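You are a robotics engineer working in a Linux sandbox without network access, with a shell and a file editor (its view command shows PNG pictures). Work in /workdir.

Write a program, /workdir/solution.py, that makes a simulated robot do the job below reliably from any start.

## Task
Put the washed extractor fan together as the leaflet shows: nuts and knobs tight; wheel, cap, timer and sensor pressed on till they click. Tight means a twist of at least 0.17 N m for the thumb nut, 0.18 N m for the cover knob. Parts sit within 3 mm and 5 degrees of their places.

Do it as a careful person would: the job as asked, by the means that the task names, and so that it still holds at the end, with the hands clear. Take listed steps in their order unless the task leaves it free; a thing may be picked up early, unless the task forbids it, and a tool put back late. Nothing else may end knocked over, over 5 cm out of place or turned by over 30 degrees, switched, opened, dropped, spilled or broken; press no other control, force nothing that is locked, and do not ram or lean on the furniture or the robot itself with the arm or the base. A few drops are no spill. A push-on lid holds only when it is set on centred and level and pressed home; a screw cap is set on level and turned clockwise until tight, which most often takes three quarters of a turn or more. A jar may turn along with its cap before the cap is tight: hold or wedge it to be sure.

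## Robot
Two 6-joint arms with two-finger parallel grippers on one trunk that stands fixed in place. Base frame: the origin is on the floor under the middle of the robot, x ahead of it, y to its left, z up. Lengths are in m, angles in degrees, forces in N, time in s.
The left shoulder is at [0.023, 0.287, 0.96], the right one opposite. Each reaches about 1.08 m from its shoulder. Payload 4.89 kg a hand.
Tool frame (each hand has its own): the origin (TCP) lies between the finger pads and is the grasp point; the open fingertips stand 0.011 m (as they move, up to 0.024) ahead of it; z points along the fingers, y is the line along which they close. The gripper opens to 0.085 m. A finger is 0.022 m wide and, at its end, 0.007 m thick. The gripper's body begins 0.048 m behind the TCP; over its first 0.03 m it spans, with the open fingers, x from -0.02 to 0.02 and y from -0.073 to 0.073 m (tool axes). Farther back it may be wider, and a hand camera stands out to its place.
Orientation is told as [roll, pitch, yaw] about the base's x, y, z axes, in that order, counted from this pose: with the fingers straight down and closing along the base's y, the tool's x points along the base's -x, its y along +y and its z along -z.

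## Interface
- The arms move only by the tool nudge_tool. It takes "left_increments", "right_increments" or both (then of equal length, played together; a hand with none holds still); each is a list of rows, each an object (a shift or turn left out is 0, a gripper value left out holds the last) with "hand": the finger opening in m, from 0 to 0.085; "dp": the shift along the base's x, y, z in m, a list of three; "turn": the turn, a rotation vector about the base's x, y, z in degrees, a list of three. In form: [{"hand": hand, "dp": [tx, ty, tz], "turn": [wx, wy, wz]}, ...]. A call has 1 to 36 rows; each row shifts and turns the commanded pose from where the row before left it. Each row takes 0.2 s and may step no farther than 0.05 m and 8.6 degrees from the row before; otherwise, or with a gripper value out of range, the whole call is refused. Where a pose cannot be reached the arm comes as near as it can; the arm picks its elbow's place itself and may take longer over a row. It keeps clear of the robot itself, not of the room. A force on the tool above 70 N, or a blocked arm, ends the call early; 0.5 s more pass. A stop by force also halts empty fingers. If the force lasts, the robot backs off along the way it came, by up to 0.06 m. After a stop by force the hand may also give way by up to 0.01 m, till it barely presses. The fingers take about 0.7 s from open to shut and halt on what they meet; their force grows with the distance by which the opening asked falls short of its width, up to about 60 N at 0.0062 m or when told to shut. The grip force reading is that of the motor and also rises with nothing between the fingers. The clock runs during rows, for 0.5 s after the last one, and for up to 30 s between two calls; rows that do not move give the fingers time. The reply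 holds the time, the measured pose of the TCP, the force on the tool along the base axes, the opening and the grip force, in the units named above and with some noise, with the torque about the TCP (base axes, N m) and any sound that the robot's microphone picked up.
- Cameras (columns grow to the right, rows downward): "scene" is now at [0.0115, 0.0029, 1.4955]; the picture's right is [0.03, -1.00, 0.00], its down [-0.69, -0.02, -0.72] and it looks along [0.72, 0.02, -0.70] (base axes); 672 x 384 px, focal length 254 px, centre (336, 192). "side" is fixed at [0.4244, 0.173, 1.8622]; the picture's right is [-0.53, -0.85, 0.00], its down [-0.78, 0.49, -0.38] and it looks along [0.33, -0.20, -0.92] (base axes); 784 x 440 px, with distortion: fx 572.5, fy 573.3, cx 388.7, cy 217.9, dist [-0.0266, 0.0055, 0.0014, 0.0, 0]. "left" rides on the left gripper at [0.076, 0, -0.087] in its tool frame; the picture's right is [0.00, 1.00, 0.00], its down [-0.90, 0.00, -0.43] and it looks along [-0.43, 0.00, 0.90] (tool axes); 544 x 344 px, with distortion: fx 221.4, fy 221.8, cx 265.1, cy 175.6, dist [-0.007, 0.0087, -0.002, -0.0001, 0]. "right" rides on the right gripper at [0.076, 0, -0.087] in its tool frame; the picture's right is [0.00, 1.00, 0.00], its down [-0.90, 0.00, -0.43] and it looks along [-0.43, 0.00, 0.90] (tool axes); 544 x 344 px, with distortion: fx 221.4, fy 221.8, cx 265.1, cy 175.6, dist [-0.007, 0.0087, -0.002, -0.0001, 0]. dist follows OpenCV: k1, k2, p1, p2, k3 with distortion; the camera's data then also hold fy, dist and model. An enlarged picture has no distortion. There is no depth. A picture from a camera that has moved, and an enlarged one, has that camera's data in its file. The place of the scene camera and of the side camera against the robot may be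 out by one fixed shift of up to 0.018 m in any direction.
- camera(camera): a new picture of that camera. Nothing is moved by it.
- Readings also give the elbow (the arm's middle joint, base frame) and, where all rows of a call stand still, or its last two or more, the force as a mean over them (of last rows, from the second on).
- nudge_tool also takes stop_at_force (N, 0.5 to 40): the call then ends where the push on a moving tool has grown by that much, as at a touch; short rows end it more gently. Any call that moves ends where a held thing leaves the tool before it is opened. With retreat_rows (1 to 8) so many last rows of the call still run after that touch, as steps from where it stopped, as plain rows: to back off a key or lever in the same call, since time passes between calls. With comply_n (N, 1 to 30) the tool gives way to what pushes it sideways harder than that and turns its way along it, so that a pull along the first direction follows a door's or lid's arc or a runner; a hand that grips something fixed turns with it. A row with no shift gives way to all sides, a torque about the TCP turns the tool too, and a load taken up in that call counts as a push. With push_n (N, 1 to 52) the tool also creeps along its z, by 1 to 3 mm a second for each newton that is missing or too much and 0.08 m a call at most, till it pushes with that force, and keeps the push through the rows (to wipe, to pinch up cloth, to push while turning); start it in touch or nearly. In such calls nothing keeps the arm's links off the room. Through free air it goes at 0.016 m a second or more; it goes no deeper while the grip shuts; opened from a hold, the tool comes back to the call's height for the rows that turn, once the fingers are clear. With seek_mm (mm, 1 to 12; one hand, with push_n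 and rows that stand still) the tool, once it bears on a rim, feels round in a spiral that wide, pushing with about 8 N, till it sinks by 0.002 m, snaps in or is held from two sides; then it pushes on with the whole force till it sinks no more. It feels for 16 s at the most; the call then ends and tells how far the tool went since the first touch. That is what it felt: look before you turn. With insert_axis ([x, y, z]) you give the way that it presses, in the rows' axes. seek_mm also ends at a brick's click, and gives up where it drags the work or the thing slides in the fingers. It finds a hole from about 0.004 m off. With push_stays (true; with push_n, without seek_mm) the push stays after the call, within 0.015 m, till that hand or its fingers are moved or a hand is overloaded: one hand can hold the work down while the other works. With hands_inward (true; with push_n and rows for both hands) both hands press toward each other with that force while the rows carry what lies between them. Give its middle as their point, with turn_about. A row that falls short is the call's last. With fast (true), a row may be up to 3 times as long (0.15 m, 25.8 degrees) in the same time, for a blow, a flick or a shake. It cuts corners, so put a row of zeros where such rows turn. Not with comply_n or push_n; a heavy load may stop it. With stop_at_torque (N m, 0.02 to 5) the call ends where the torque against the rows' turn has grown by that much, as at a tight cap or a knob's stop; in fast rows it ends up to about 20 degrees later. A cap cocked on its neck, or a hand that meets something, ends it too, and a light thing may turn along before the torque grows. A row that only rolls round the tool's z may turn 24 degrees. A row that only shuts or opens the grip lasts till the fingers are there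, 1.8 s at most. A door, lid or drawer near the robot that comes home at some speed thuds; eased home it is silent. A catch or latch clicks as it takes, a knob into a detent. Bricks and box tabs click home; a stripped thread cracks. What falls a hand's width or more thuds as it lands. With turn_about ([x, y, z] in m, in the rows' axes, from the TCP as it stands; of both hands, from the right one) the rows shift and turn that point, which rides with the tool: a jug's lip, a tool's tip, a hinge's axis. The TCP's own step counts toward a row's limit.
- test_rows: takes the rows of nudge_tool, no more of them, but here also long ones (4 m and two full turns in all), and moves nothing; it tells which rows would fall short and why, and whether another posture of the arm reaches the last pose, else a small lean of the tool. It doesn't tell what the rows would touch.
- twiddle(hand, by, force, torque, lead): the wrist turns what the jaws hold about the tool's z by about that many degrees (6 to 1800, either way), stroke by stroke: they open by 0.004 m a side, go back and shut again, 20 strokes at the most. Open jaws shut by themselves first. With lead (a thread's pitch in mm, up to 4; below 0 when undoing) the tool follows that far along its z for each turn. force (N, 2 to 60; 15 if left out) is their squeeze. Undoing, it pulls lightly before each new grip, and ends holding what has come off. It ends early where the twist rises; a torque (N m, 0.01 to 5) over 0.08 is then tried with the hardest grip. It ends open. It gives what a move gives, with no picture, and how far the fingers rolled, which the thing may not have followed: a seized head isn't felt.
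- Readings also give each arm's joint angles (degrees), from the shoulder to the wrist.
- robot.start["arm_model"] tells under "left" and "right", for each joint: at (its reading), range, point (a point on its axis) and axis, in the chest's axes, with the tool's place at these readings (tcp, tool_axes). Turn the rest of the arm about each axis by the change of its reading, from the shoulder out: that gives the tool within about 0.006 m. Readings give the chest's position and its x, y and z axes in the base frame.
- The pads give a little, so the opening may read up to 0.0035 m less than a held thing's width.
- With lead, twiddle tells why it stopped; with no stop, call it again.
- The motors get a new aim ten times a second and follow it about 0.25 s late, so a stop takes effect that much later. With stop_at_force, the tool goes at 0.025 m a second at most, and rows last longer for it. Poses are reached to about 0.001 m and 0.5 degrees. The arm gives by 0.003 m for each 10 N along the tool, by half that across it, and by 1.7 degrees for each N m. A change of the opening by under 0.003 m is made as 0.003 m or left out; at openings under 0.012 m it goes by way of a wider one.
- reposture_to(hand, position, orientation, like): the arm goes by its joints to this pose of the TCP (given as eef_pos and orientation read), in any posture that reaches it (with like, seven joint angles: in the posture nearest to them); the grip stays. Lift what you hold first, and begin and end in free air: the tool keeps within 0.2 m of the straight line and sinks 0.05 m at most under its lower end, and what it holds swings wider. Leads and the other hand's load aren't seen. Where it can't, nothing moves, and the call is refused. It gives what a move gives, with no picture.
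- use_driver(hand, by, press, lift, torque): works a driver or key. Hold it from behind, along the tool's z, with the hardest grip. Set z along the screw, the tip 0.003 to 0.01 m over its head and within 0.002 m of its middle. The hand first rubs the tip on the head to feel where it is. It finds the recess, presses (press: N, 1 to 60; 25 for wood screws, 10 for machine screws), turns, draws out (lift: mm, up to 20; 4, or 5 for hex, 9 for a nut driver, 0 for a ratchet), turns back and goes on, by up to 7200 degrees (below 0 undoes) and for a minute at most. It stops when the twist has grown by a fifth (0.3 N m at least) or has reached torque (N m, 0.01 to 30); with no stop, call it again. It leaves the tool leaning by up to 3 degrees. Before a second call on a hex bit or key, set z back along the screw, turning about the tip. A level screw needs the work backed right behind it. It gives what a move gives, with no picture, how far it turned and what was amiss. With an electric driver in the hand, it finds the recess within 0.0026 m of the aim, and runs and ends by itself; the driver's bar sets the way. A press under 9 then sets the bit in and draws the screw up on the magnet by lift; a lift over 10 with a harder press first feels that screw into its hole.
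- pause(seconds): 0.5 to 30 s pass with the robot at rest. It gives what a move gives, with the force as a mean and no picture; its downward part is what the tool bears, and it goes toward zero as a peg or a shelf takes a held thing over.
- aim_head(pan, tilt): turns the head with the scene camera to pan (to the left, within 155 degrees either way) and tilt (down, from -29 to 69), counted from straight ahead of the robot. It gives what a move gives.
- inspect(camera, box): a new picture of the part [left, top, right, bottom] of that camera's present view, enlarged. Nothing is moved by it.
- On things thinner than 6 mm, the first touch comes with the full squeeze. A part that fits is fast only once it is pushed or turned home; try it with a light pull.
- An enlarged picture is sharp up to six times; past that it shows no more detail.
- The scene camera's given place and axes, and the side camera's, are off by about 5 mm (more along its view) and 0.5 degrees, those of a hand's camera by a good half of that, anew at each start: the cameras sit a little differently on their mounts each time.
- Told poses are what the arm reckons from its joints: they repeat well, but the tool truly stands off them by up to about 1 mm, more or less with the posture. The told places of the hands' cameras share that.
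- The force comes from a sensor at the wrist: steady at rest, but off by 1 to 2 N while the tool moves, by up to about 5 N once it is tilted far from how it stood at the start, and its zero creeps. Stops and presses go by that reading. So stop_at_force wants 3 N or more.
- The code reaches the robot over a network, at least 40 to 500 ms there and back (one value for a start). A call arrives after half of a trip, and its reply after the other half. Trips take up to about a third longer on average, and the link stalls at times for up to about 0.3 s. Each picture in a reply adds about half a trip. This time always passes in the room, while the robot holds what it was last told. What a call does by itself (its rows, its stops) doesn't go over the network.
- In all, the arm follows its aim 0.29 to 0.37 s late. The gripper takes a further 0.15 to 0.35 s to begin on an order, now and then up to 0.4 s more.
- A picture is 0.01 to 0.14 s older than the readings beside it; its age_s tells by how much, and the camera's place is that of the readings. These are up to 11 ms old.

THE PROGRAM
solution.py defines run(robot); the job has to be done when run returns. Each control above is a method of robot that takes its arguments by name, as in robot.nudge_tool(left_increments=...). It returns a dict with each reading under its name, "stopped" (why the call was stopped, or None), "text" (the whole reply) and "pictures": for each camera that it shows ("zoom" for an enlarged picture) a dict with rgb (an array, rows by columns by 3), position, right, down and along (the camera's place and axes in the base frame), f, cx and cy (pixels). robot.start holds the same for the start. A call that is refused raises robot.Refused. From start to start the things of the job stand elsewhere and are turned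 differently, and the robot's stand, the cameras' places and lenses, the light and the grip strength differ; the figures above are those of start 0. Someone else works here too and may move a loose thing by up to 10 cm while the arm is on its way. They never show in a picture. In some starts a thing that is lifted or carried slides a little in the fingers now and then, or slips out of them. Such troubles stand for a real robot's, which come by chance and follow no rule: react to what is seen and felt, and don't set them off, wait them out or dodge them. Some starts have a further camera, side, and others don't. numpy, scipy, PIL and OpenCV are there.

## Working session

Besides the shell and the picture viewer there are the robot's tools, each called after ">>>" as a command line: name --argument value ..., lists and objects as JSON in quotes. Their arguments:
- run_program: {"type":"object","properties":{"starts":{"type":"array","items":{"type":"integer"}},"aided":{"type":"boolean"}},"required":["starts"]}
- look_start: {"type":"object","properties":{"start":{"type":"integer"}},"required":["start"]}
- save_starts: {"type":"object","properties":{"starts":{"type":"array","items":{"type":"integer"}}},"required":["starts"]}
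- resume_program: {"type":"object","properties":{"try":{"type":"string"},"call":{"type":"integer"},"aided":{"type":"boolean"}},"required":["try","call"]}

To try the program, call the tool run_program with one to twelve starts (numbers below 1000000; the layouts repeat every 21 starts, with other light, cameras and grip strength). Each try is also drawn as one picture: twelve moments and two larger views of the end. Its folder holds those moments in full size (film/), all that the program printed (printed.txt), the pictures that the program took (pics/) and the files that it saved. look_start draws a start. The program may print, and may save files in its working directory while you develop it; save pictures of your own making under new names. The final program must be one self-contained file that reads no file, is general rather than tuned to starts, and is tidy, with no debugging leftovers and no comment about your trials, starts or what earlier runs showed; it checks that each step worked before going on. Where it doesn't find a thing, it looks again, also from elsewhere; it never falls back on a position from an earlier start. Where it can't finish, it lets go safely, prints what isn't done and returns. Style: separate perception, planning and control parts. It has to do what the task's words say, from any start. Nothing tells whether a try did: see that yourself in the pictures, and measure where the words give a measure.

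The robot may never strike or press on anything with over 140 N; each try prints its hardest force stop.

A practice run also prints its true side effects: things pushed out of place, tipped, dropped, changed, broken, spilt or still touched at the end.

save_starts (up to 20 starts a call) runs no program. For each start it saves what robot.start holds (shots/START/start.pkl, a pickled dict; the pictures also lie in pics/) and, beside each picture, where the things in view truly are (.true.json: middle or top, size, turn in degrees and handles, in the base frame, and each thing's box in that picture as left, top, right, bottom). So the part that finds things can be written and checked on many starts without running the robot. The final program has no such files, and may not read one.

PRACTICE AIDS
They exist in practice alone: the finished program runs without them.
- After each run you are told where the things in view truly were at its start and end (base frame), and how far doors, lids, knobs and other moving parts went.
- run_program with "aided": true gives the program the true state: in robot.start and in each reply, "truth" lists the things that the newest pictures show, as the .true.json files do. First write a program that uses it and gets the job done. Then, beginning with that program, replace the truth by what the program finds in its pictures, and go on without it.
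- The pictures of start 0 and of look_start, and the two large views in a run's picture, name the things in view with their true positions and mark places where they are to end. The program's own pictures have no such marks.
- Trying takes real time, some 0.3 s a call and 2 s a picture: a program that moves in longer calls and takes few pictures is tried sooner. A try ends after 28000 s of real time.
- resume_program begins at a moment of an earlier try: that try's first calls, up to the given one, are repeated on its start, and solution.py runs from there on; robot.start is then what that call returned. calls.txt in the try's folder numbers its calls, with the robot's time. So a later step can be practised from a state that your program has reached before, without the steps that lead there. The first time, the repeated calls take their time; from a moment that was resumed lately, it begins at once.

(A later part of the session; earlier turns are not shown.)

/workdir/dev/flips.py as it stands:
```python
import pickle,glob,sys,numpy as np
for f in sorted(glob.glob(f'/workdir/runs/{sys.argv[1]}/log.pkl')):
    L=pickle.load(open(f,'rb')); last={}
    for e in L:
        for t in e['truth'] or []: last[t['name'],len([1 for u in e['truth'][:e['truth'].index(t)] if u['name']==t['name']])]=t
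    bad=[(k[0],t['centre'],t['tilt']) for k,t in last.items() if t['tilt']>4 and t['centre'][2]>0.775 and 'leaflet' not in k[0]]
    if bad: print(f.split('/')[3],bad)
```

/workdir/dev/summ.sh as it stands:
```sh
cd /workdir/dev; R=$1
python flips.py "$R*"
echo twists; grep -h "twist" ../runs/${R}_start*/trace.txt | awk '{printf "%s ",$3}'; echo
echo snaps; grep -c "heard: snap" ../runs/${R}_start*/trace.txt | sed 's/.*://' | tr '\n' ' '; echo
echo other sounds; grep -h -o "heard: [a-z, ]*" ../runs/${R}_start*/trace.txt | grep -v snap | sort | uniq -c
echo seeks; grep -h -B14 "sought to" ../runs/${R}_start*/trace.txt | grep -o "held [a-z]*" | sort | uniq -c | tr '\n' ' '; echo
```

>>> run_program --starts '[75,76,77,78,79,80,81,82,84,85,86,88]' --aided true

```text
start 75: the program ran to its end; ended at 1311 s after 459 calls; force stops 0; side effects: none; picture: runs/035_start75/film.png
truly, at the start (base frame, m): fan motor middle [0.907, -0.049, 0.784], turned 130.0 degrees; filter cassette middle [0.734, -0.426, 0.765], turned 155.0 degrees; fan cover middle [0.836, 0.367, 0.798], turned -80.0 degrees; thumb nut middle [0.593, 0.017, 0.746], turned -24.0 degrees; thumb nut middle [0.628, -0.267, 0.746], turned -7.0 degrees; blower wheel middle [0.913, -0.268, 0.756], turned -34.0 degrees; shaft cap middle [0.814, -0.316, 0.746], turned 76.0 degrees; timer module middle [0.767, -0.254, 0.753], turned 42.0 degrees; humidity sensor middle [0.629, -0.045, 0.749], turned 117.0 degrees; cover knob middle [0.692, -0.175, 0.75], turned -152.0 degrees; cover knob middle [0.624, 0.206, 0.75], turned 45.0 degrees
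truly, at the end (base frame, m): fan motor middle [0.765, 0.017, 0.808], turned 90.0 degrees; filter cassette middle [0.727, -0.052, 0.789], turned -90.0 degrees; fan cover middle [0.765, -0.002, 0.822], turned -90.0 degrees; thumb nut middle [0.807, 0.016, 0.803], turned -43.0 degrees; thumb nut middle [0.723, 0.016, 0.803], turned -23.0 degrees; blower wheel middle [0.765, 0.017, 0.829], turned -4.0 degrees; shaft cap middle [0.765, 0.017, 0.851], turned 107.0 degrees; timer module middle [0.815, -0.06, 0.781], turned -90.0 degrees; humidity sensor middle [0.817, 0.078, 0.781], turned 45.0 degrees; cover knob middle [0.765, -0.092, 0.873], turned -168.0 degrees; cover knob middle [0.765, 0.092, 0.873], turned 4.0 degrees
real 1185 cpu 68

start 76: the program ran to its end; ended at 1329 s after 456 calls; force stops 0; side effects: none; picture: runs/035_start76/film.png
truly, at the start (base frame, m): fan motor middle [0.95, -0.077, 0.784], turned 159.0 degrees; filter cassette middle [0.658, -0.094, 0.765], turned 59.0 degrees; fan cover middle [0.819, 0.425, 0.798], turned 163.0 degrees; thumb nut middle [0.605, -0.024, 0.746], turned 23.0 degrees; thumb nut middle [0.708, -0.321, 0.746], turned 165.0 degrees; blower wheel middle [0.899, -0.317, 0.756], turned -128.0 degrees; shaft cap middle [0.73, -0.169, 0.746], turned -108.0 degrees; timer module middle [0.899, 0.141, 0.753], turned -169.0 degrees; humidity sensor middle [0.876, -0.165, 0.749], turned -82.0 degrees; cover knob middle [0.728, 0.258, 0.75], turned 180.0 degrees; cover knob middle [0.633, 0.108, 0.75], turned -52.0 degrees
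truly, at the end (base frame, m): fan motor middle [0.765, 0.116, 0.808], turned 90.0 degrees; filter cassette middle [0.727, 0.048, 0.789], turned 90.0 degrees; fan cover middle [0.765, 0.1, 0.822], turned 90.0 degrees; thumb nut middle [0.807, 0.116, 0.803], turned 13.0 degrees; thumb nut middle [0.723, 0.116, 0.803], turned 176.0 degrees; blower wheel middle [0.765, 0.116, 0.829], turned -98.0 degrees; shaft cap middle [0.765, 0.116, 0.851], turned -92.0 degrees; timer module middle [0.815, 0.04, 0.781], turned -90.0 degrees; humidity sensor middle [0.817, 0.178, 0.781], turned -105.0 degrees; cover knob middle [0.765, 0.192, 0.873], turned -145.0 degrees; cover knob middle [0.765, 0.008, 0.873], turned -95.0 degrees
Trying again: the cover is not where it was
real 1184 cpu 70

start 77: the program ran to its end; ended at 2220 s after 749 calls; force stops 0; side effects: none; picture: runs/035_start77/film.png
truly, at the start (base frame, m): fan motor middle [0.749, -0.333, 0.784], turned 59.0 degrees; filter cassette middle [0.738, -0.515, 0.765], turned 44.0 degrees; fan cover middle [0.792, 0.238, 0.798], turned -13.0 degrees; thumb nut middle [0.916, -0.278, 0.746], turned 150.0 degrees; thumb nut middle [0.617, -0.353, 0.746], turned 45.0 degrees; blower wheel middle [0.915, -0.432, 0.756], turned 6.0 degrees; shaft cap middle [0.572, -0.296, 0.746], turned -107.0 degrees; timer module middle [0.619, -0.172, 0.753], turned -49.0 degrees; humidity sensor middle [0.654, -0.063, 0.749], turned -134.0 degrees; cover knob middle [0.673, 0.088, 0.75], turned -38.0 degrees; cover knob middle [0.604, -0.1, 0.75], turned -172.0 degrees
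truly, at the end (base frame, m): fan motor middle [0.765, -0.084, 0.808], turned 90.0 degrees; filter cassette middle [0.738, -0.515, 0.765], turned 44.0 degrees; fan cover middle [0.792, 0.238, 0.798], turned -13.0 degrees; thumb nut middle [0.807, -0.084, 0.803], turned 133.0 degrees; thumb nut middle [0.723, -0.084, 0.803], turned 28.0 degrees; blower wheel middle [0.765, -0.084, 0.829], turned 35.0 degrees; shaft cap middle [0.572, -0.296, 0.746], turned -107.0 degrees; timer module middle [0.619, -0.172, 0.753], turned -49.0 degrees; humidity sensor middle [0.654, -0.063, 0.749], turned -134.0 degrees; cover knob middle [0.673, 0.088, 0.75], turned -38.0 degrees; cover knob middle [0.604, -0.1, 0.75], turned -172.0 degrees
Trying again: the cap is nowhere to be seen
Trying again: the cap is nowhere to be seen
Trying again: the cap is nowhere to be seen
Trying again: the cap is nowhere to be seen
Trying again: the cap is nowhere to be seen
Trying again: the cap is nowhere to be seen
Trying again: the cap is nowhere to be seen
Giving up: the cap is nowhere to be seen. Not fitted: cap, sensor, timer, filter, cover, knob, knob.
real 1852 cpu 145

start 78: the program ran to its end; ended at 1266 s after 459 calls; force stops 0; side effects: none; picture: runs/035_start78/film.png
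truly, at the start (base frame, m): fan motor middle [0.737, -0.53, 0.784], turned -92.0 degrees; filter cassette middle [0.787, -0.458, 0.765], turned -42.0 degrees; fan cover middle [0.867, 0.264, 0.798], turned 107.0 degrees; thumb nut middle [0.721, -0.227, 0.746], turned -54.0 degrees; thumb nut middle [0.748, -0.113, 0.746], turned 69.0 degrees; blower wheel middle [0.939, -0.435, 0.756], turned 7.0 degrees; shaft cap middle [0.858, -0.495, 0.746], turned 123.0 degrees; timer module middle [0.836, -0.3, 0.753], turned 2.0 degrees; humidity sensor middle [0.893, -0.254, 0.749], turned 92.0 degrees; cover knob middle [0.763, 0.098, 0.75], turned 119.0 degrees; cover knob middle [0.718, 0.23, 0.75], turned -36.0 degrees
truly, at the end (base frame, m): fan motor middle [0.865, -0.084, 0.808], turned -90.0 degrees; filter cassette middle [0.827, -0.152, 0.789], turned 90.0 degrees; fan cover middle [0.865, -0.1, 0.822], turned 90.0 degrees; thumb nut middle [0.823, -0.084, 0.803], turned -68.0 degrees; thumb nut middle [0.907, -0.084, 0.803], turned 44.0 degrees; blower wheel middle [0.865, -0.084, 0.829], turned 36.0 degrees; shaft cap middle [0.865, -0.084, 0.851], turned 18.0 degrees; timer module middle [0.915, -0.16, 0.781], turned -90.0 degrees; humidity sensor middle [0.917, -0.022, 0.781], turned -120.0 degrees; cover knob middle [0.865, -0.008, 0.873], turned 109.0 degrees; cover knob middle [0.865, -0.192, 0.873], turned -105.0 degrees
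Trying again: the thumb nut is not where it was
real 1256 cpu 77

start 79: the program ran to its end; ended at 1484 s after 532 calls; force stops 0; side effects: none; picture: runs/035_start79/film.png
truly, at the start (base frame, m): fan motor middle [0.901, -0.175, 0.784], turned -58.0 degrees; filter cassette middle [0.861, -0.363, 0.765], turned -104.0 degrees; fan cover middle [0.888, 0.283, 0.798], turned 165.0 degrees; thumb nut middle [0.645, -0.322, 0.746], turned -2.0 degrees; thumb nut middle [0.786, -0.227, 0.746], turned 163.0 degrees; blower wheel middle [0.717, -0.544, 0.756], turned 128.0 degrees; shaft cap middle [0.61, -0.16, 0.746], turned -83.0 degrees; timer module middle [0.781, -0.381, 0.753], turned -151.0 degrees; humidity sensor middle [0.716, -0.236, 0.749], turned 3.0 degrees; cover knob middle [0.676, 0.187, 0.75], turned -119.0 degrees; cover knob middle [0.946, -0.025, 0.75], turned 18.0 degrees
truly, at the end (base frame, m): fan motor middle [0.765, -0.034, 0.808], turned -90.0 degrees; filter cassette middle [0.727, -0.102, 0.789], turned -90.0 degrees; fan cover middle [0.765, -0.049, 0.822], turned 90.0 degrees; thumb nut middle [0.723, -0.034, 0.803], turned -105.0 degrees; thumb nut middle [0.807, -0.034, 0.803], turned 72.0 degrees; blower wheel middle [0.765, -0.034, 0.829], turned 157.0 degrees; shaft cap middle [0.765, -0.034, 0.851], turned -84.0 degrees; timer module middle [0.815, -0.11, 0.781], turned -90.0 degrees; humidity sensor middle [0.817, 0.028, 0.781], turned -151.0 degrees; cover knob middle [0.765, 0.042, 0.873], turned -137.0 degrees; cover knob middle [0.765, -0.142, 0.873], turned -61.0 degrees
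Trying again: something slipped from the right hand
Trying again: something slipped from the right hand
Trying again: the cover is not where it was
real 1313 cpu 104

start 80: the program ran to its end; ended at 1375 s after 490 calls; force stops 0; side effects: none; picture: runs/035_start80/film.png
truly, at the start (base frame, m): fan motor middle [0.933, 0.017, 0.784], turned 86.0 degrees; filter cassette middle [0.599, -0.233, 0.765], turned 38.0 degrees; fan cover middle [0.774, 0.297, 0.798], turned 94.0 degrees; thumb nut middle [0.871, -0.285, 0.746], turned -156.0 degrees; thumb nut middle [0.884, -0.204, 0.746], turned 140.0 degrees; blower wheel middle [0.738, -0.21, 0.756], turned -25.0 degrees; shaft cap middle [0.669, -0.006, 0.746], turned 151.0 degrees; timer module middle [0.691, -0.442, 0.753], turned 111.0 degrees; humidity sensor middle [0.799, -0.33, 0.749], turned 12.0 degrees; cover knob middle [0.638, 0.306, 0.75], turned -139.0 degrees; cover knob middle [0.607, 0.156, 0.75], turned -50.0 degrees
truly, at the end (base frame, m): fan motor middle [0.764, 0.016, 0.808], turned 90.0 degrees; filter cassette middle [0.727, -0.052, 0.789], turned 90.0 degrees; fan cover middle [0.765, 0.0, 0.822], turned 90.0 degrees; thumb nut middle [0.723, 0.016, 0.803], turned 180.0 degrees; thumb nut middle [0.807, 0.016, 0.803], turned 141.0 degrees; blower wheel middle [0.764, 0.016, 0.829], turned -10.0 degrees; shaft cap middle [0.764, 0.016, 0.851], turned 166.0 degrees; timer module middle [0.815, -0.06, 0.781], turned -90.0 degrees; humidity sensor middle [0.817, 0.078, 0.781], turned -77.0 degrees; cover knob middle [0.765, -0.092, 0.873], turned 167.0 degrees; cover knob middle [0.765, 0.092, 0.873], turned -73.0 degrees
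Trying again: the wheel is not where it was
real 1274 cpu 92

start 81: the program ran to its end; ended at 1468 s after 480 calls; force stops 0; side effects: none; picture: runs/035_start81/film.png
truly, at the start (base frame, m): fan motor middle [0.75, -0.116, 0.784], turned -74.0 degrees; filter cassette middle [0.644, -0.069, 0.765], turned 85.0 degrees; fan cover middle [0.804, 0.478, 0.798], turned -5.0 degrees; thumb nut middle [0.671, -0.349, 0.746], turned -70.0 degrees; thumb nut middle [0.77, -0.046, 0.746], turned 100.0 degrees; blower wheel middle [0.968, 0.077, 0.756], turned -111.0 degrees; shaft cap middle [0.883, -0.278, 0.746], turned -142.0 degrees; timer module middle [0.905, -0.208, 0.753], turned 34.0 degrees; humidity sensor middle [0.632, -0.254, 0.749], turned -152.0 degrees; cover knob middle [0.63, 0.083, 0.75], turned 161.0 degrees; cover knob middle [0.668, 0.277, 0.75], turned -83.0 degrees
truly, at the end (base frame, m): fan motor middle [0.765, 0.117, 0.808], turned -90.0 degrees; filter cassette middle [0.727, 0.048, 0.789], turned 90.0 degrees; fan cover middle [0.765, 0.101, 0.822], turned -90.0 degrees; thumb nut middle [0.723, 0.116, 0.803], turned -82.0 degrees; thumb nut middle [0.807, 0.116, 0.803], turned 29.0 degrees; blower wheel middle [0.765, 0.117, 0.829], turned -66.0 degrees; shaft cap middle [0.765, 0.117, 0.851], turned -112.0 degrees; timer module middle [0.815, 0.04, 0.781], turned -90.0 degrees; humidity sensor middle [0.817, 0.178, 0.781], turned 70.0 degrees; cover knob middle [0.765, 0.008, 0.873], turned 112.0 degrees; cover knob middle [0.765, 0.192, 0.873], turned -94.0 degrees
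real 1310 cpu 89

start 82: the program ran to its end; ended at 1372 s after 476 calls; force stops 0; side effects: none; picture: runs/035_start82/film.png
truly, at the start (base frame, m): fan motor middle [0.895, -0.093, 0.784], turned -24.0 degrees; filter cassette middle [0.61, -0.133, 0.765], turned 177.0 degrees; fan cover middle [0.775, 0.416, 0.798], turned -91.0 degrees; thumb nut middle [0.747, -0.234, 0.746], turned -123.0 degrees; thumb nut middle [0.669, -0.061, 0.746], turned -32.0 degrees; blower wheel middle [0.908, -0.294, 0.756], turned 164.0 degrees; shaft cap middle [0.626, -0.364, 0.746], turned 68.0 degrees; timer module middle [0.624, 0.009, 0.753], turned 53.0 degrees; humidity sensor middle [0.616, -0.218, 0.749], turned 6.0 degrees; cover knob middle [0.645, 0.078, 0.75], turned 144.0 degrees; cover knob middle [0.617, 0.136, 0.75], turned -60.0 degrees
truly, at the end (base frame, m): fan motor middle [0.765, 0.116, 0.808], turned -90.0 degrees; filter cassette middle [0.727, 0.048, 0.789], turned -90.0 degrees; fan cover middle [0.765, 0.099, 0.822], turned 90.0 degrees; thumb nut middle [0.723, 0.116, 0.803], turned -132.0 degrees; thumb nut middle [0.807, 0.116, 0.803], turned -43.0 degrees; blower wheel middle [0.765, 0.116, 0.829], turned -167.0 degrees; shaft cap middle [0.765, 0.116, 0.851], turned 112.0 degrees; timer module middle [0.815, 0.04, 0.781], turned -90.0 degrees; humidity sensor middle [0.817, 0.178, 0.781], turned -136.0 degrees; cover knob middle [0.765, 0.008, 0.873], turned 136.0 degrees; cover knob middle [0.765, 0.192, 0.873], turned -88.0 degrees
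Trying again: something slipped from the right hand
real 1257 cpu 99

start 84: the program ran to its end; ended at 1557 s after 564 calls; force stops 0; side effects: none; picture: runs/035_start84/film.png
truly, at the start (base frame, m): fan motor middle [0.851, -0.19, 0.784], turned -162.0 degrees; filter cassette middle [0.786, -0.395, 0.765], turned -123.0 degrees; fan cover middle [0.875, 0.325, 0.798], turned 43.0 degrees; thumb nut middle [0.777, -0.188, 0.746], turned 57.0 degrees; thumb nut middle [0.909, -0.283, 0.746], turned -103.0 degrees; blower wheel middle [0.651, -0.225, 0.756], turned 5.0 degrees; shaft cap middle [0.809, -0.313, 0.746], turned -147.0 degrees; timer module middle [0.662, -0.13, 0.753], turned 66.0 degrees; humidity sensor middle [0.669, -0.359, 0.749], turned 5.0 degrees; cover knob middle [0.688, 0.341, 0.75], turned -52.0 degrees; cover knob middle [0.703, 0.245, 0.75], turned 160.0 degrees
truly, at the end (base frame, m): fan motor middle [0.814, 0.016, 0.808], turned -90.0 degrees; filter cassette middle [0.776, -0.052, 0.789], turned -90.0 degrees; fan cover middle [0.814, 0.0, 0.822], turned -90.0 degrees; thumb nut middle [0.857, 0.016, 0.803], turned 43.0 degrees; thumb nut middle [0.773, 0.016, 0.803], turned -130.0 degrees; blower wheel middle [0.814, 0.016, 0.829], turned 35.0 degrees; shaft cap middle [0.814, 0.016, 0.851], turned -132.0 degrees; timer module middle [0.865, -0.06, 0.781], turned 90.0 degrees; humidity sensor middle [0.867, 0.078, 0.781], turned -118.0 degrees; cover knob middle [0.815, -0.092, 0.873], turned -101.0 degrees; cover knob middle [0.815, 0.092, 0.873], turned 97.0 degrees
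Trying again: something slipped from the right hand
Trying again: something slipped from the right hand
Trying again: something slipped from the left hand
real 1384 cpu 119

start 85: the program ran to its end; ended at 1623 s after 512 calls; force stops 0; side effects: none; picture: runs/035_start85/film.png
truly, at the start (base frame, m): fan motor middle [0.948, 0.047, 0.784], turned -117.0 degrees; filter cassette middle [0.683, -0.37, 0.765], turned 132.0 degrees; fan cover middle [0.847, 0.339, 0.798], turned -25.0 degrees; thumb nut middle [0.668, 0.207, 0.746], turned 142.0 degrees; thumb nut middle [0.87, -0.114, 0.746], turned -167.0 degrees; blower wheel middle [0.81, -0.319, 0.756], turned -163.0 degrees; shaft cap middle [0.858, -0.16, 0.746], turned -10.0 degrees; timer module middle [0.727, -0.133, 0.753], turned 127.0 degrees; humidity sensor middle [0.668, 0.092, 0.749], turned -133.0 degrees; cover knob middle [0.637, 0.295, 0.75], turned 157.0 degrees; cover knob middle [0.673, 0.399, 0.75], turned -2.0 degrees
truly, at the end (base frame, m): fan motor middle [0.814, 0.065, 0.808], turned -90.0 degrees; filter cassette middle [0.778, -0.002, 0.789], turned -90.0 degrees; fan cover middle [0.815, 0.05, 0.822], turned -90.0 degrees; thumb nut middle [0.773, 0.066, 0.803], turned 97.0 degrees; thumb nut middle [0.857, 0.066, 0.803], turned -180.0 degrees; blower wheel middle [0.814, 0.065, 0.829], turned -132.0 degrees; shaft cap middle [0.814, 0.065, 0.851], turned 5.0 degrees; timer module middle [0.865, -0.01, 0.781], turned 90.0 degrees; humidity sensor middle [0.867, 0.128, 0.781], turned 131.0 degrees; cover knob middle [0.815, 0.142, 0.873], turned 126.0 degrees; cover knob middle [0.815, -0.042, 0.873], turned -69.0 degrees
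Trying again: the sensor is not where it was
real 1400 cpu 82

start 86: the program ran to its end; ended at 1363 s after 468 calls; force stops 0; side effects: none; picture: runs/035_start86/film.png
truly, at the start (base frame, m): fan motor middle [0.769, -0.154, 0.784], turned -31.0 degrees; filter cassette middle [0.679, -0.157, 0.765], turned -148.0 degrees; fan cover middle [0.843, 0.292, 0.798], turned -171.0 degrees; thumb nut middle [0.623, -0.209, 0.746], turned 51.0 degrees; thumb nut middle [0.855, -0.15, 0.746], turned 41.0 degrees; blower wheel middle [0.899, -0.285, 0.756], turned -18.0 degrees; shaft cap middle [0.658, -0.1, 0.746], turned -152.0 degrees; timer module middle [0.634, 0.031, 0.753], turned 165.0 degrees; humidity sensor middle [0.642, -0.38, 0.749], turned -166.0 degrees; cover knob middle [0.635, 0.218, 0.75], turned -166.0 degrees; cover knob middle [0.642, 0.315, 0.75], turned -82.0 degrees
truly, at the end (base frame, m): fan motor middle [0.765, 0.066, 0.808], turned -90.0 degrees; filter cassette middle [0.728, -0.002, 0.789], turned -90.0 degrees; fan cover middle [0.765, 0.05, 0.822], turned 90.0 degrees; thumb nut middle [0.723, 0.066, 0.803], turned 43.0 degrees; thumb nut middle [0.807, 0.066, 0.803], turned 57.0 degrees; blower wheel middle [0.765, 0.066, 0.829], turned 12.0 degrees; shaft cap middle [0.765, 0.066, 0.851], turned -122.0 degrees; timer module middle [0.815, -0.01, 0.781], turned -90.0 degrees; humidity sensor middle [0.817, 0.128, 0.781], turned 28.0 degrees; cover knob middle [0.765, 0.142, 0.873], turned 170.0 degrees; cover knob middle [0.765, -0.042, 0.873], turned -132.0 degrees
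real 1213 cpu 76

start 88: the program ran to its end; ended at 1709 s after 573 calls; force stops 0; side effects: none; picture: runs/035_start88/film.png
truly, at the start (base frame, m): fan motor middle [0.735, -0.402, 0.784], turned 133.0 degrees; filter cassette middle [0.827, -0.109, 0.765], turned -42.0 degrees; fan cover middle [0.909, 0.293, 0.798], turned 167.0 degrees; thumb nut middle [0.894, -0.33, 0.746], turned -148.0 degrees; thumb nut middle [0.718, -0.287, 0.746], turned 129.0 degrees; blower wheel middle [0.924, -0.215, 0.756], turned 143.0 degrees; shaft cap middle [0.739, -0.103, 0.746], turned 120.0 degrees; timer module middle [0.676, 0.063, 0.753], turned 50.0 degrees; humidity sensor middle [1.012, -0.064, 0.749], turned -67.0 degrees; cover knob middle [0.695, 0.297, 0.75], turned 101.0 degrees; cover knob middle [0.689, 0.236, 0.75], turned -39.0 degrees
truly, at the end (base frame, m): fan motor middle [0.815, 0.066, 0.808], turned 90.0 degrees; filter cassette middle [0.777, -0.002, 0.789], turned 90.0 degrees; fan cover middle [0.814, 0.049, 0.822], turned 90.0 degrees; thumb nut middle [0.773, 0.066, 0.803], turned -141.0 degrees; thumb nut middle [0.857, 0.066, 0.803], turned 149.0 degrees; blower wheel middle [0.815, 0.066, 0.829], turned 173.0 degrees; shaft cap middle [0.815, 0.066, 0.851], turned 136.0 degrees; timer module middle [0.865, -0.01, 0.781], turned -90.0 degrees; humidity sensor middle [0.867, 0.128, 0.781], turned 85.0 degrees; cover knob middle [0.815, -0.042, 0.873], turned 39.0 degrees; cover knob middle [0.815, 0.142, 0.873], turned -70.0 degrees
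Trying again: the motor is not where it was
Trying again: something slipped from the right hand
Trying again: something slipped from the left hand
Trying again: something slipped from the left hand
real 1508 cpu 124
```

```bash
cd /workdir/dev && ls /workdir/runs | tail -15 && bash summ.sh 035 2>&1 | tail -60
```

```text
034_start72
034_start73
034_start74
035_start75
035_start76
035_start77
035_start78
035_start79
035_start80
035_start81
035_start82
035_start84
035_start85
035_start86
035_start88
twists
0.48 0.39 0.38 0.45 0.42 0.32 0.45 0.47 0.40 0.45 0.30 0.50 0.50 0.56 0.37 0.45 0.63 0.46 0.43 0.27 0.34 0.46 0.50 0.38 0.31 0.53 0.43 0.43 0.39 0.43 0.46 0.46 0.43 0.48 0.50 0.38 0.30 0.48 0.49 0.39 0.38 0.50 0.46 0.42 0.42 0.45 0.43 
snaps
4 4 1 4 4 4 4 4 4 4 4 4 
other sounds
      1 heard: thud stopped in row 
seeks
      2 held from       1 held knob       2 held sensor 
```

```bash
cd /workdir/dev && cat src/40_world.py
```

```text
# ======================================================================================
# Perception: what is known of the things on the table
# ======================================================================================

TABLE_HEIGHT = 0.74
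TABLE_MIDDLE, TABLE_SPAN = np.array([0.85, 0.0, 0.0]), 0.75
LIKELY, SURE, CERTAIN = 0.45, 0.5, 0.7
FINE_REACHES = (3, 2, 1.3, 0.8, 0.5)
# how a thing may have shifted (mm) and turned in the fingers, in the tool's axes
SLIPS = ((0, 0, 0, 0, 0, 0), (0, 0, 8, 0, 0, 0), (0, 0, 0, 0, 0, 8), (0, 0, 0, 0, 0, -8))


def slid(kind, where, values):
    """A pose shifted on the level by two values in mm and turned about its middle by a third."""
    turned = turned_about(where, apply(where, kind.shape.middle), rot_z(values[2]))
    return shifted(turned, [values[0] * MM, values[1] * MM, 0])


def nudged(kind, where, values):
    """A pose shifted by three values in mm and turned about its middle by three more, in its own axes."""
    return where @ pose(kind.shape.middle) @ small_pose(values) @ pose(-kind.shape.middle)


def best_fits(results):
    return sorted(results, key=lambda result: -result[0].evidence)


def is_upright(where):
    return where[2, 2] > 0.9


def spun(where, angle):
    """A pose turned about its own z."""
    return where @ pose(rotation=rot_z(angle))


def spins(kind, where):
    """A pose, and for a thing with many flats also those with the flats in between."""
    return [spun(where, angle) for angle in ((0, 10, -10) if kind.period == 30 else (0,))]


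def mix_ups(kind, where):
    """The poses that a fit may have missed for this one: spun, slid along its axis, or the other way up."""
    slides = [nudged(kind, where, (0, 0, along, flip, 0, 0)) for along in (-6, -3, 0, 3, 6) for flip in (0, 180)]
    return slides + spins(kind, where)[1:]


def settled(kind, where, floor):
    """A pose, made exact if in it a thing all but rests on a floor in one of its stances."""
    down = max((where[:3, :3] @ stance for stance in kind.stances), key=lambda direction: -direction[2])
    level = turned_about(where, apply(where, kind.shape.middle), swing(down, -UP))
    height = apply(level, kind.shape.corners)[:, 2].min() - floor
    return shifted(level, -UP * height) if angle_between(down, -UP) < 2 and abs(height) < 1.5 * MM else where


def turned_like(kind, where, other):
    """Of the poses in which a thing looks the same as in this one, the nearest to another."""
    angle = heading(where[:3, :3].T @ other[:3, 0])
    return spun(where, angle - wrap(angle, kind.period) if kind.period else angle) if is_upright(where) else where


class World:
    """The things, their poses, and the ways to bring these up to date from pictures."""

    def __init__(self):
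        self.floor = TABLE_HEIGHT
        self.things = [Thing(kind) for kind in INVENTORY]
        self.plate = self.things[0]
        self.table_corners = np.zeros((0, 2))

    def standing(self):
        """The things whose place is known and that no hand holds."""
        return [thing for thing in self.things if thing.pose is not None and thing.held is None]

    def base_of(self, seat):
        return next(thing for thing in self.things if thing.kind is seat.on)

    def seat_poses(self, seat):
        return seat.poses(self.base_of(seat).pose)

    def pose_in_seat(self, thing, seat):
        """The exact pose of a thing that has been found standing in a seat; None if it does not."""
        for home in self.seat_poses(seat):
            off = inverse(home) @ thing.pose
            if (np.hypot(*off[:2, 3]) < 2 * MM and -2 < off[2, 3] / MM < seat.slip
                    and np.linalg.norm(turn_vector(off[:3, :3])) < 9):
                return pose([*home[:2, 3], thing.pose[2, 3]], rot_z(heading(thing.pose[:3, 0])))
        return None

    def on_table(self, points, margin=0.003):
        sides = ConvexHull(self.table_corners).equations
        return (points[:, :2] @ sides[:, :2].T + sides[:, 2] < -margin).all(1)

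    def screens(self, picture, subject, where):
        """Whatever else may hide a thing from a camera."""
        into = inverse(picture.camera)
        sight = unit(apply(into @ where, subject.kind.shape.middle))
        screens = [(picture.gripper, into @ picture.tool, 0.001)]
        for thing in self.things:
            if thing is not subject and not thing.lost:
                seen = into @ (thing.pose if thing.held is None else picture.tool @ thing.held)
                aside = np.linalg.norm(np.cross(apply(seen, thing.kind.shape.middle), sight))
                if aside < thing.kind.shape.radius + subject.kind.shape.radius:
                    screens.append((thing.kind.shape, seen, 0.0 if thing.fixed else 0.001))
        return screens

    def fit(self, thing, pictures, place, spread, reaches):
        """Fit the values from which place makes a thing's pose; gives the fit and that pose."""
        sights = [Sight(picture, thing.kind.shape, lambda values, into=inverse(picture.camera): into @ place(values),
                        self.screens(picture, thing, place(np.zeros(len(spread))))) for picture in pictures]
        fit, mark = fit_edges(sights, spread, reaches), thing.kind.mark
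        if mark and any(lacks_mark(sight, sight.place(fit.values), mark) for sight in sights):
            fit = fit._replace(support=0.0, evidence=-np.inf)
        return fit, place(fit.values)

    def fit_level(self, thing, guesses, picture, reaches):
        """Of some guesses at a resting thing's pose, the one that best fits a picture's edges."""
        spread = (2 * reaches[0], 2 * reaches[0], 10)
        return best_fits(self.fit(thing, [picture], partial(slid, thing.kind, guess), spread, reaches)
                         for guess in guesses)[0]

    def fit_free(self, thing, guesses, pictures, reaches):
        """Fit guesses at a thing's pose to some pictures, leaving it free to lie in any way."""
        spread = (2 * reaches[0],) * 3 + (20,) * 3
        return best_fits(self.fit(thing, pictures, partial(nudged, thing.kind, guess), spread, reaches)
                         for guess in guesses)

    def find(self, thing, paint_maps):
        """Search the unexplained parts of some pictures for a thing."""
        kind, patches = thing.kind, []
        for paint_map in paint_maps:
            for guesses in Search(paint_map, kind, self.floor).find(TABLE_MIDDLE, TABLE_SPAN):
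                if guesses[0].score > LIKELY and self.on_table(guesses[0].pose[None, :3, 3])[0]:
                    patches.append((guesses, paint_map.picture))
        best, reaches = 0.0, np.geomspace(max(4.0, kind.shape.radius / MM / 10), 1.5, 5)
        for guesses, picture in sorted(patches, key=lambda patch: -patch[0][0].score)[:6]:
            poses = [guess.pose for guess in guesses[:4] if guess.score > 0.8 * guesses[0].score]
            fit, where = self.fit_level(thing, poses, picture, reaches)
            merit = fit.support * guesses[0].score * math.sqrt(fit.share)
            if fit.support > SURE and merit > best:
                best, thing.pose, thing.lost = merit, where, False
            trace(3, 'find', kind.name, apply(where, kind.shape.middle)[:2], heading(where[:3, 0]), 'score', guesses[0].score, 'support', fit.support, 'share', fit.share, 'merit', merit)
        trace(1, 'found' if best else 'not found', kind.name, thing.middle if best else '', best)

    def confirm(self, thing, paint_maps):
        """Follow a loose thing in the picture that shows it best; it is lost if it has left its place."""
        near = [each for each in paint_maps if np.linalg.norm((thing.middle - each.picture.tool[:3, 3])[:2]) < 0.25]
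        views = [(Search(each, thing.kind, thing.floor).slide(thing.pose, 0.008), each.picture) for each in near]
        guess, picture = max(views, key=lambda view: view[0].shown, default=(None, None))
        if guess is None or guess.shown < 0.75:
            return
        fit, where = self.fit_level(thing, [guess.pose], picture, (4, 2.5, 1.5, 1))
        trace(2, 'confirm', thing.kind.name, 'score', guess.score, 'shown', guess.shown, 'support', fit.support, 'share', fit.share, 'moved', (where - thing.pose)[:2, 3] / MM)
        if fit.support > (SURE if guess.score > LIKELY else CERTAIN):
            thing.pose = where
        elif fit.share > 0.3:
            thing.lost = True

    def update(self, pictures):
        """Check the loose things in some wide pictures, and search these for the lost ones."""
        paint_maps = [PaintMap(picture) for picture in pictures]
        for paint_map in paint_maps:
            self._note_table(paint_map)
        for searching in (False, True):
            for thing in self.things:
                if thing.lost != searching or thing.held is not None:
                    continue
                if not thing.fixed and not thing.fallen:
                    (self.find if searching else self.confirm)(thing, paint_maps)
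                for paint_map in [] if thing.lost else paint_maps:
                    paint_map.cover(thing.kind.shape.hulls, thing.pose, thing.kind.paints)

    def _note_table(self, paint_map):
        camera = paint_map.picture.camera
        rays = paint_map.picture.rays(paint_map.table_top) @ camera[:3, :3].T
        rays = rays[rays[:, 2] < -0.5]
        seen = camera[:2, 3] + rays[:, :2] * (self.floor - camera[2, 3]) / rays[:, 2:]
        corners = np.vstack([self.table_corners, seen])
        if len(corners) > 3:
            self.table_corners = corners[ConvexHull(corners).vertices]

    def suspects(self, thing, pictures, centre, span, levels):
        """Where some pictures show paint like a fallen thing's that nothing else accounts for.
        Broad faces, and whatever is under the cover, do not account for anything dark."""
        paint_maps = [PaintMap(picture) for picture in pictures]
        closed = any(other.fixed for other in self.things if other.kind is COVER)
        for paint_map, other in product(paint_maps, self.standing()):
            if other is not thing and not other.lost:
                hulls, paints = other.kind.shape.hulls, other.kind.paints
                paint_map.cover(hulls, other.pose, set(paints) - {"dark"})
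                if other.kind is COVER or (closed and other.fixed and other.kind is not KNOB):
                    continue
                small = [hull for hull in hulls if np.ptp(hull, axis=0).max() < 0.12]
                paint_map.cover(small if other.kind is PLATE else hulls, other.pose, paints)
        spots = patch_middles(paint_maps, thing.kind, centre, span, levels, 6)
        trace(1, 'suspects', thing.kind.name, spots.round(3).tolist())
        return spots[self.on_table(spots)]

    def _ways_to_lie(self, thing, pictures, spot, hunch):
        """Guesses at the pose of a thing that lies in any way near a spot."""
        shape, guesses = thing.kind.shape, []
        if hunch is not None and np.linalg.norm(apply(hunch, shape.middle) - spot) < shape.radius:
            steps = np.arange(-2, 3) * shape.radius / 3.5
            guesses = [shifted(hunch, (x, y, 0)) for x, y in product(steps, steps)]
        levels = np.arange(max(spot[2] - 0.03, self.floor + 0.004), spot[2] + 0.03, 0.003)
        spot = (*self.suspects(thing, pictures, spot, 0.015 + shape.radius, levels), spot)[0]
        rotations = thing.kind.attitudes + ([] if hunch is None else [hunch[:3, :3]])
        for rotation in rotations:
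            depths = (0, 0.007, 0.014) if abs(rotation[2, 2]) > 0.9 else (0.003,)
            guesses += [pose(spot - UP * depth - rotation @ shape.centroid, rotation) for depth in depths]
        return [shifted(guess, UP * max(self.floor - apply(guess, shape.corners)[:, 2].min(), 0)) for guess in guesses]

    def examine(self, thing, pictures, spot, hunch):
        """Find how a thing lies near a spot from close pictures of it; tells whether it is there.
        A hunch, if any, is a pose that it may well have."""
        shape, guesses = thing.kind.shape, self._ways_to_lie(thing, pictures, spot, hunch)
        coarse = self.fit_free(thing, guesses, pictures, np.geomspace(max(4.0, shape.radius / MM / 4), 2, 4))
        fine = self.fit_free(thing, [where for _, where in coarse[:10]], pictures, FINE_REACHES)
        for _ in range(2):
            others = self.fit_free(thing, mix_ups(thing.kind, fine[0][1]), pictures, FINE_REACHES[1:])
            fine = best_fits(fine[:1] + others)
        for fit, where in fine[:4]: trace(1, 'examine', thing.kind.name, apply(where, shape.middle), 'down', -where[2, :3], 'low', (apply(where, shape.corners)[:, 2].min() - self.floor) / MM, 'support', fit.support, 'share', fit.share, 'evidence', fit.evidence)
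        fit, where = fine[0]
        if thing.kind.reversible and where[2, 2] < 0:
            where = nudged(thing.kind, where, (0, 0, 0, 180, 0, 0))
        thing.lost = fit.support < SURE or fit.share < 0.15
        if not thing.lost:
            thing.pose, thing.fallen = settled(thing.kind, where, self.floor), True
        return not thing.lost

    def measure(self, thing, picture, best_view=False):
        """Refine a loose thing's pose from a close picture. Which way a lying thing points is
        settled anew in the best view of it, and in one that belies the pose."""
        guesses = spins(thing.kind, thing.pose) if abs(thing.pose[2, 2]) > 0.9 else [thing.pose]
        fit, where = self.fit_level(thing, guesses, picture, FINE_REACHES)
        if not (is_upright(thing.pose) or thing.fallen) and (best_view or fit.support < SURE):
            turns = [slid(thing.kind, thing.pose, (0, 0, angle)) for angle in range(0, 360, 90)]
            fit, where = self.fit_level(thing, turns, picture, FINE_REACHES)
        trace(1, 'measure', thing.kind.name, 'support', fit.support, 'share', fit.share, 'moved', (apply(where, thing.kind.shape.middle) - thing.middle)[:2] / MM, 'turn', heading((where @ inverse(thing.pose))[:3, 0]))
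        if fit.support < SURE:
            thing.lost = True
            raise Setback(f"the {thing.kind.name} is not where it was")
        thing.pose = turned_like(thing.kind, where, thing.pose)

    def measure_held(self, thing, picture):
        """Refine how a thing sits in the fingers. Its depth there is known, unless it has slid."""
        pads = pose([0, 0, 0.016])

        def place(slip, values):
            return picture.tool @ pads @ small_pose(slip + values) @ inverse(pads) @ thing.held

        fit, where = self.fit(thing, [picture], partial(place, 0), (2, 1, 0.3, 0.5, 2, 1), FINE_REACHES)
        free, slipped = best_fits(self.fit(thing, [picture], partial(place, slip), (5, 1, 5, 0.5, 8, 8),
                                           (8, 5) + FINE_REACHES) for slip in SLIPS)[0]
        slid_along = abs(apply(slipped - where, thing.kind.shape.middle) @ picture.tool[:3, 2])
        trace(1, 'held', thing.kind.name, fit.values, 'support', fit.support, 'share', fit.share, '| free', free.values, free.support)
        if free.support > fit.support + 0.1 or (slid_along > 1.5 * MM and free.support > fit.support):
            fit, where = free, slipped
        if fit.support < SURE:
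            raise Setback(f"the {thing.kind.name} has shifted in the fingers")
        thing.held = inverse(picture.tool) @ where

    def measure_seated(self, thing, seat, picture):
        """Measure the height and yaw of a thing in its seat, where it can hardly lie off sideways;
        tells whether it stands straight there."""
        home = self.seat_poses(seat)[0, 2, 3]
        guesses = [shifted(guess, UP * (home + height * MM - guess[2, 3]))
                   for guess in spins(thing.kind, thing.pose) for height in np.arange(0, seat.slip, 3)]
        spread = (0.4, 0.4, 4, 1.5, 1.5, 8)
        fit, where = best_fits(self.fit(thing, [picture], partial(nudged, thing.kind, guess), spread, FINE_REACHES)
                               for guess in guesses)[0]
        trace(1, 'seated', thing.kind.name, fit.values, 'height', (where[2, 3] - home) / MM, 'support', fit.support, 'share', fit.share)
        if fit.support < SURE or angle_between(where[:3, 2], UP) > 4:
            return False
        thing.pose = pose([*thing.pose[:2, 3], where[2, 3]], rot_z(heading(where[:3, 0])))
        return True

    def align(self, picture, subject):
        """Correct a hand's bias from how the other fixed things show in its picture. The cover has too much play."""
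        into = inverse(picture.camera)
        sights = [Sight(picture, thing.kind.shape, lambda v, at=thing.pose: into @ shifted(at, np.r_[v * MM, 0]),
                        self.screens(picture, thing, thing.pose))
                  for thing in self.things if thing.fixed and thing is not subject and thing.kind is not COVER]
        fit = fit_edges(sights, (1, 1), (2, 1.3, 0.8, 0.5))
        trace(1, 'align', fit.values, 'support', fit.support, 'evidence', fit.evidence, 'bias', picture.eye.bias / MM)
        if fit.evidence > 10:
            picture.eye.bias[:2] -= fit.values * MM

    def calibrate(self, eye, pictures, reaches):
        """Fit a camera's mount to its pictures of the plate. The first camera settles where the
        plate is; what a later fit finds different is the bias of that hand."""
        def place(picture, values):
            return inverse(picture.camera @ small_pose(values[:6])) @ slid(PLATE, self.plate.pose, values[6:])

        sights = [Sight(picture, PLATE.shape, partial(place, picture),
                        self.screens(picture, self.plate, self.plate.pose)) for picture in pictures]
        fit = fit_edges(sights, (4, 4, 4, 0.6, 0.6, 0.6, 6, 6, 2), reaches)
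        trace(1, 'calibrate', fit.values, 'support', fit.support)
        if fit.support < SURE:
            self.plate.lost = True
            raise Setback("the base plate does not show as it should")
        eye.mount = eye.mount @ small_pose(fit.values[:6])
        if self.plate.fixed:
            eye.bias[:2] -= fit.values[6:8] * MM
        self.plate.pose = slid(PLATE, self.plate.pose, fit.values[6:] * ((0, 0, 1) if self.plate.fixed else 1))
        self.plate.fixed = True
```

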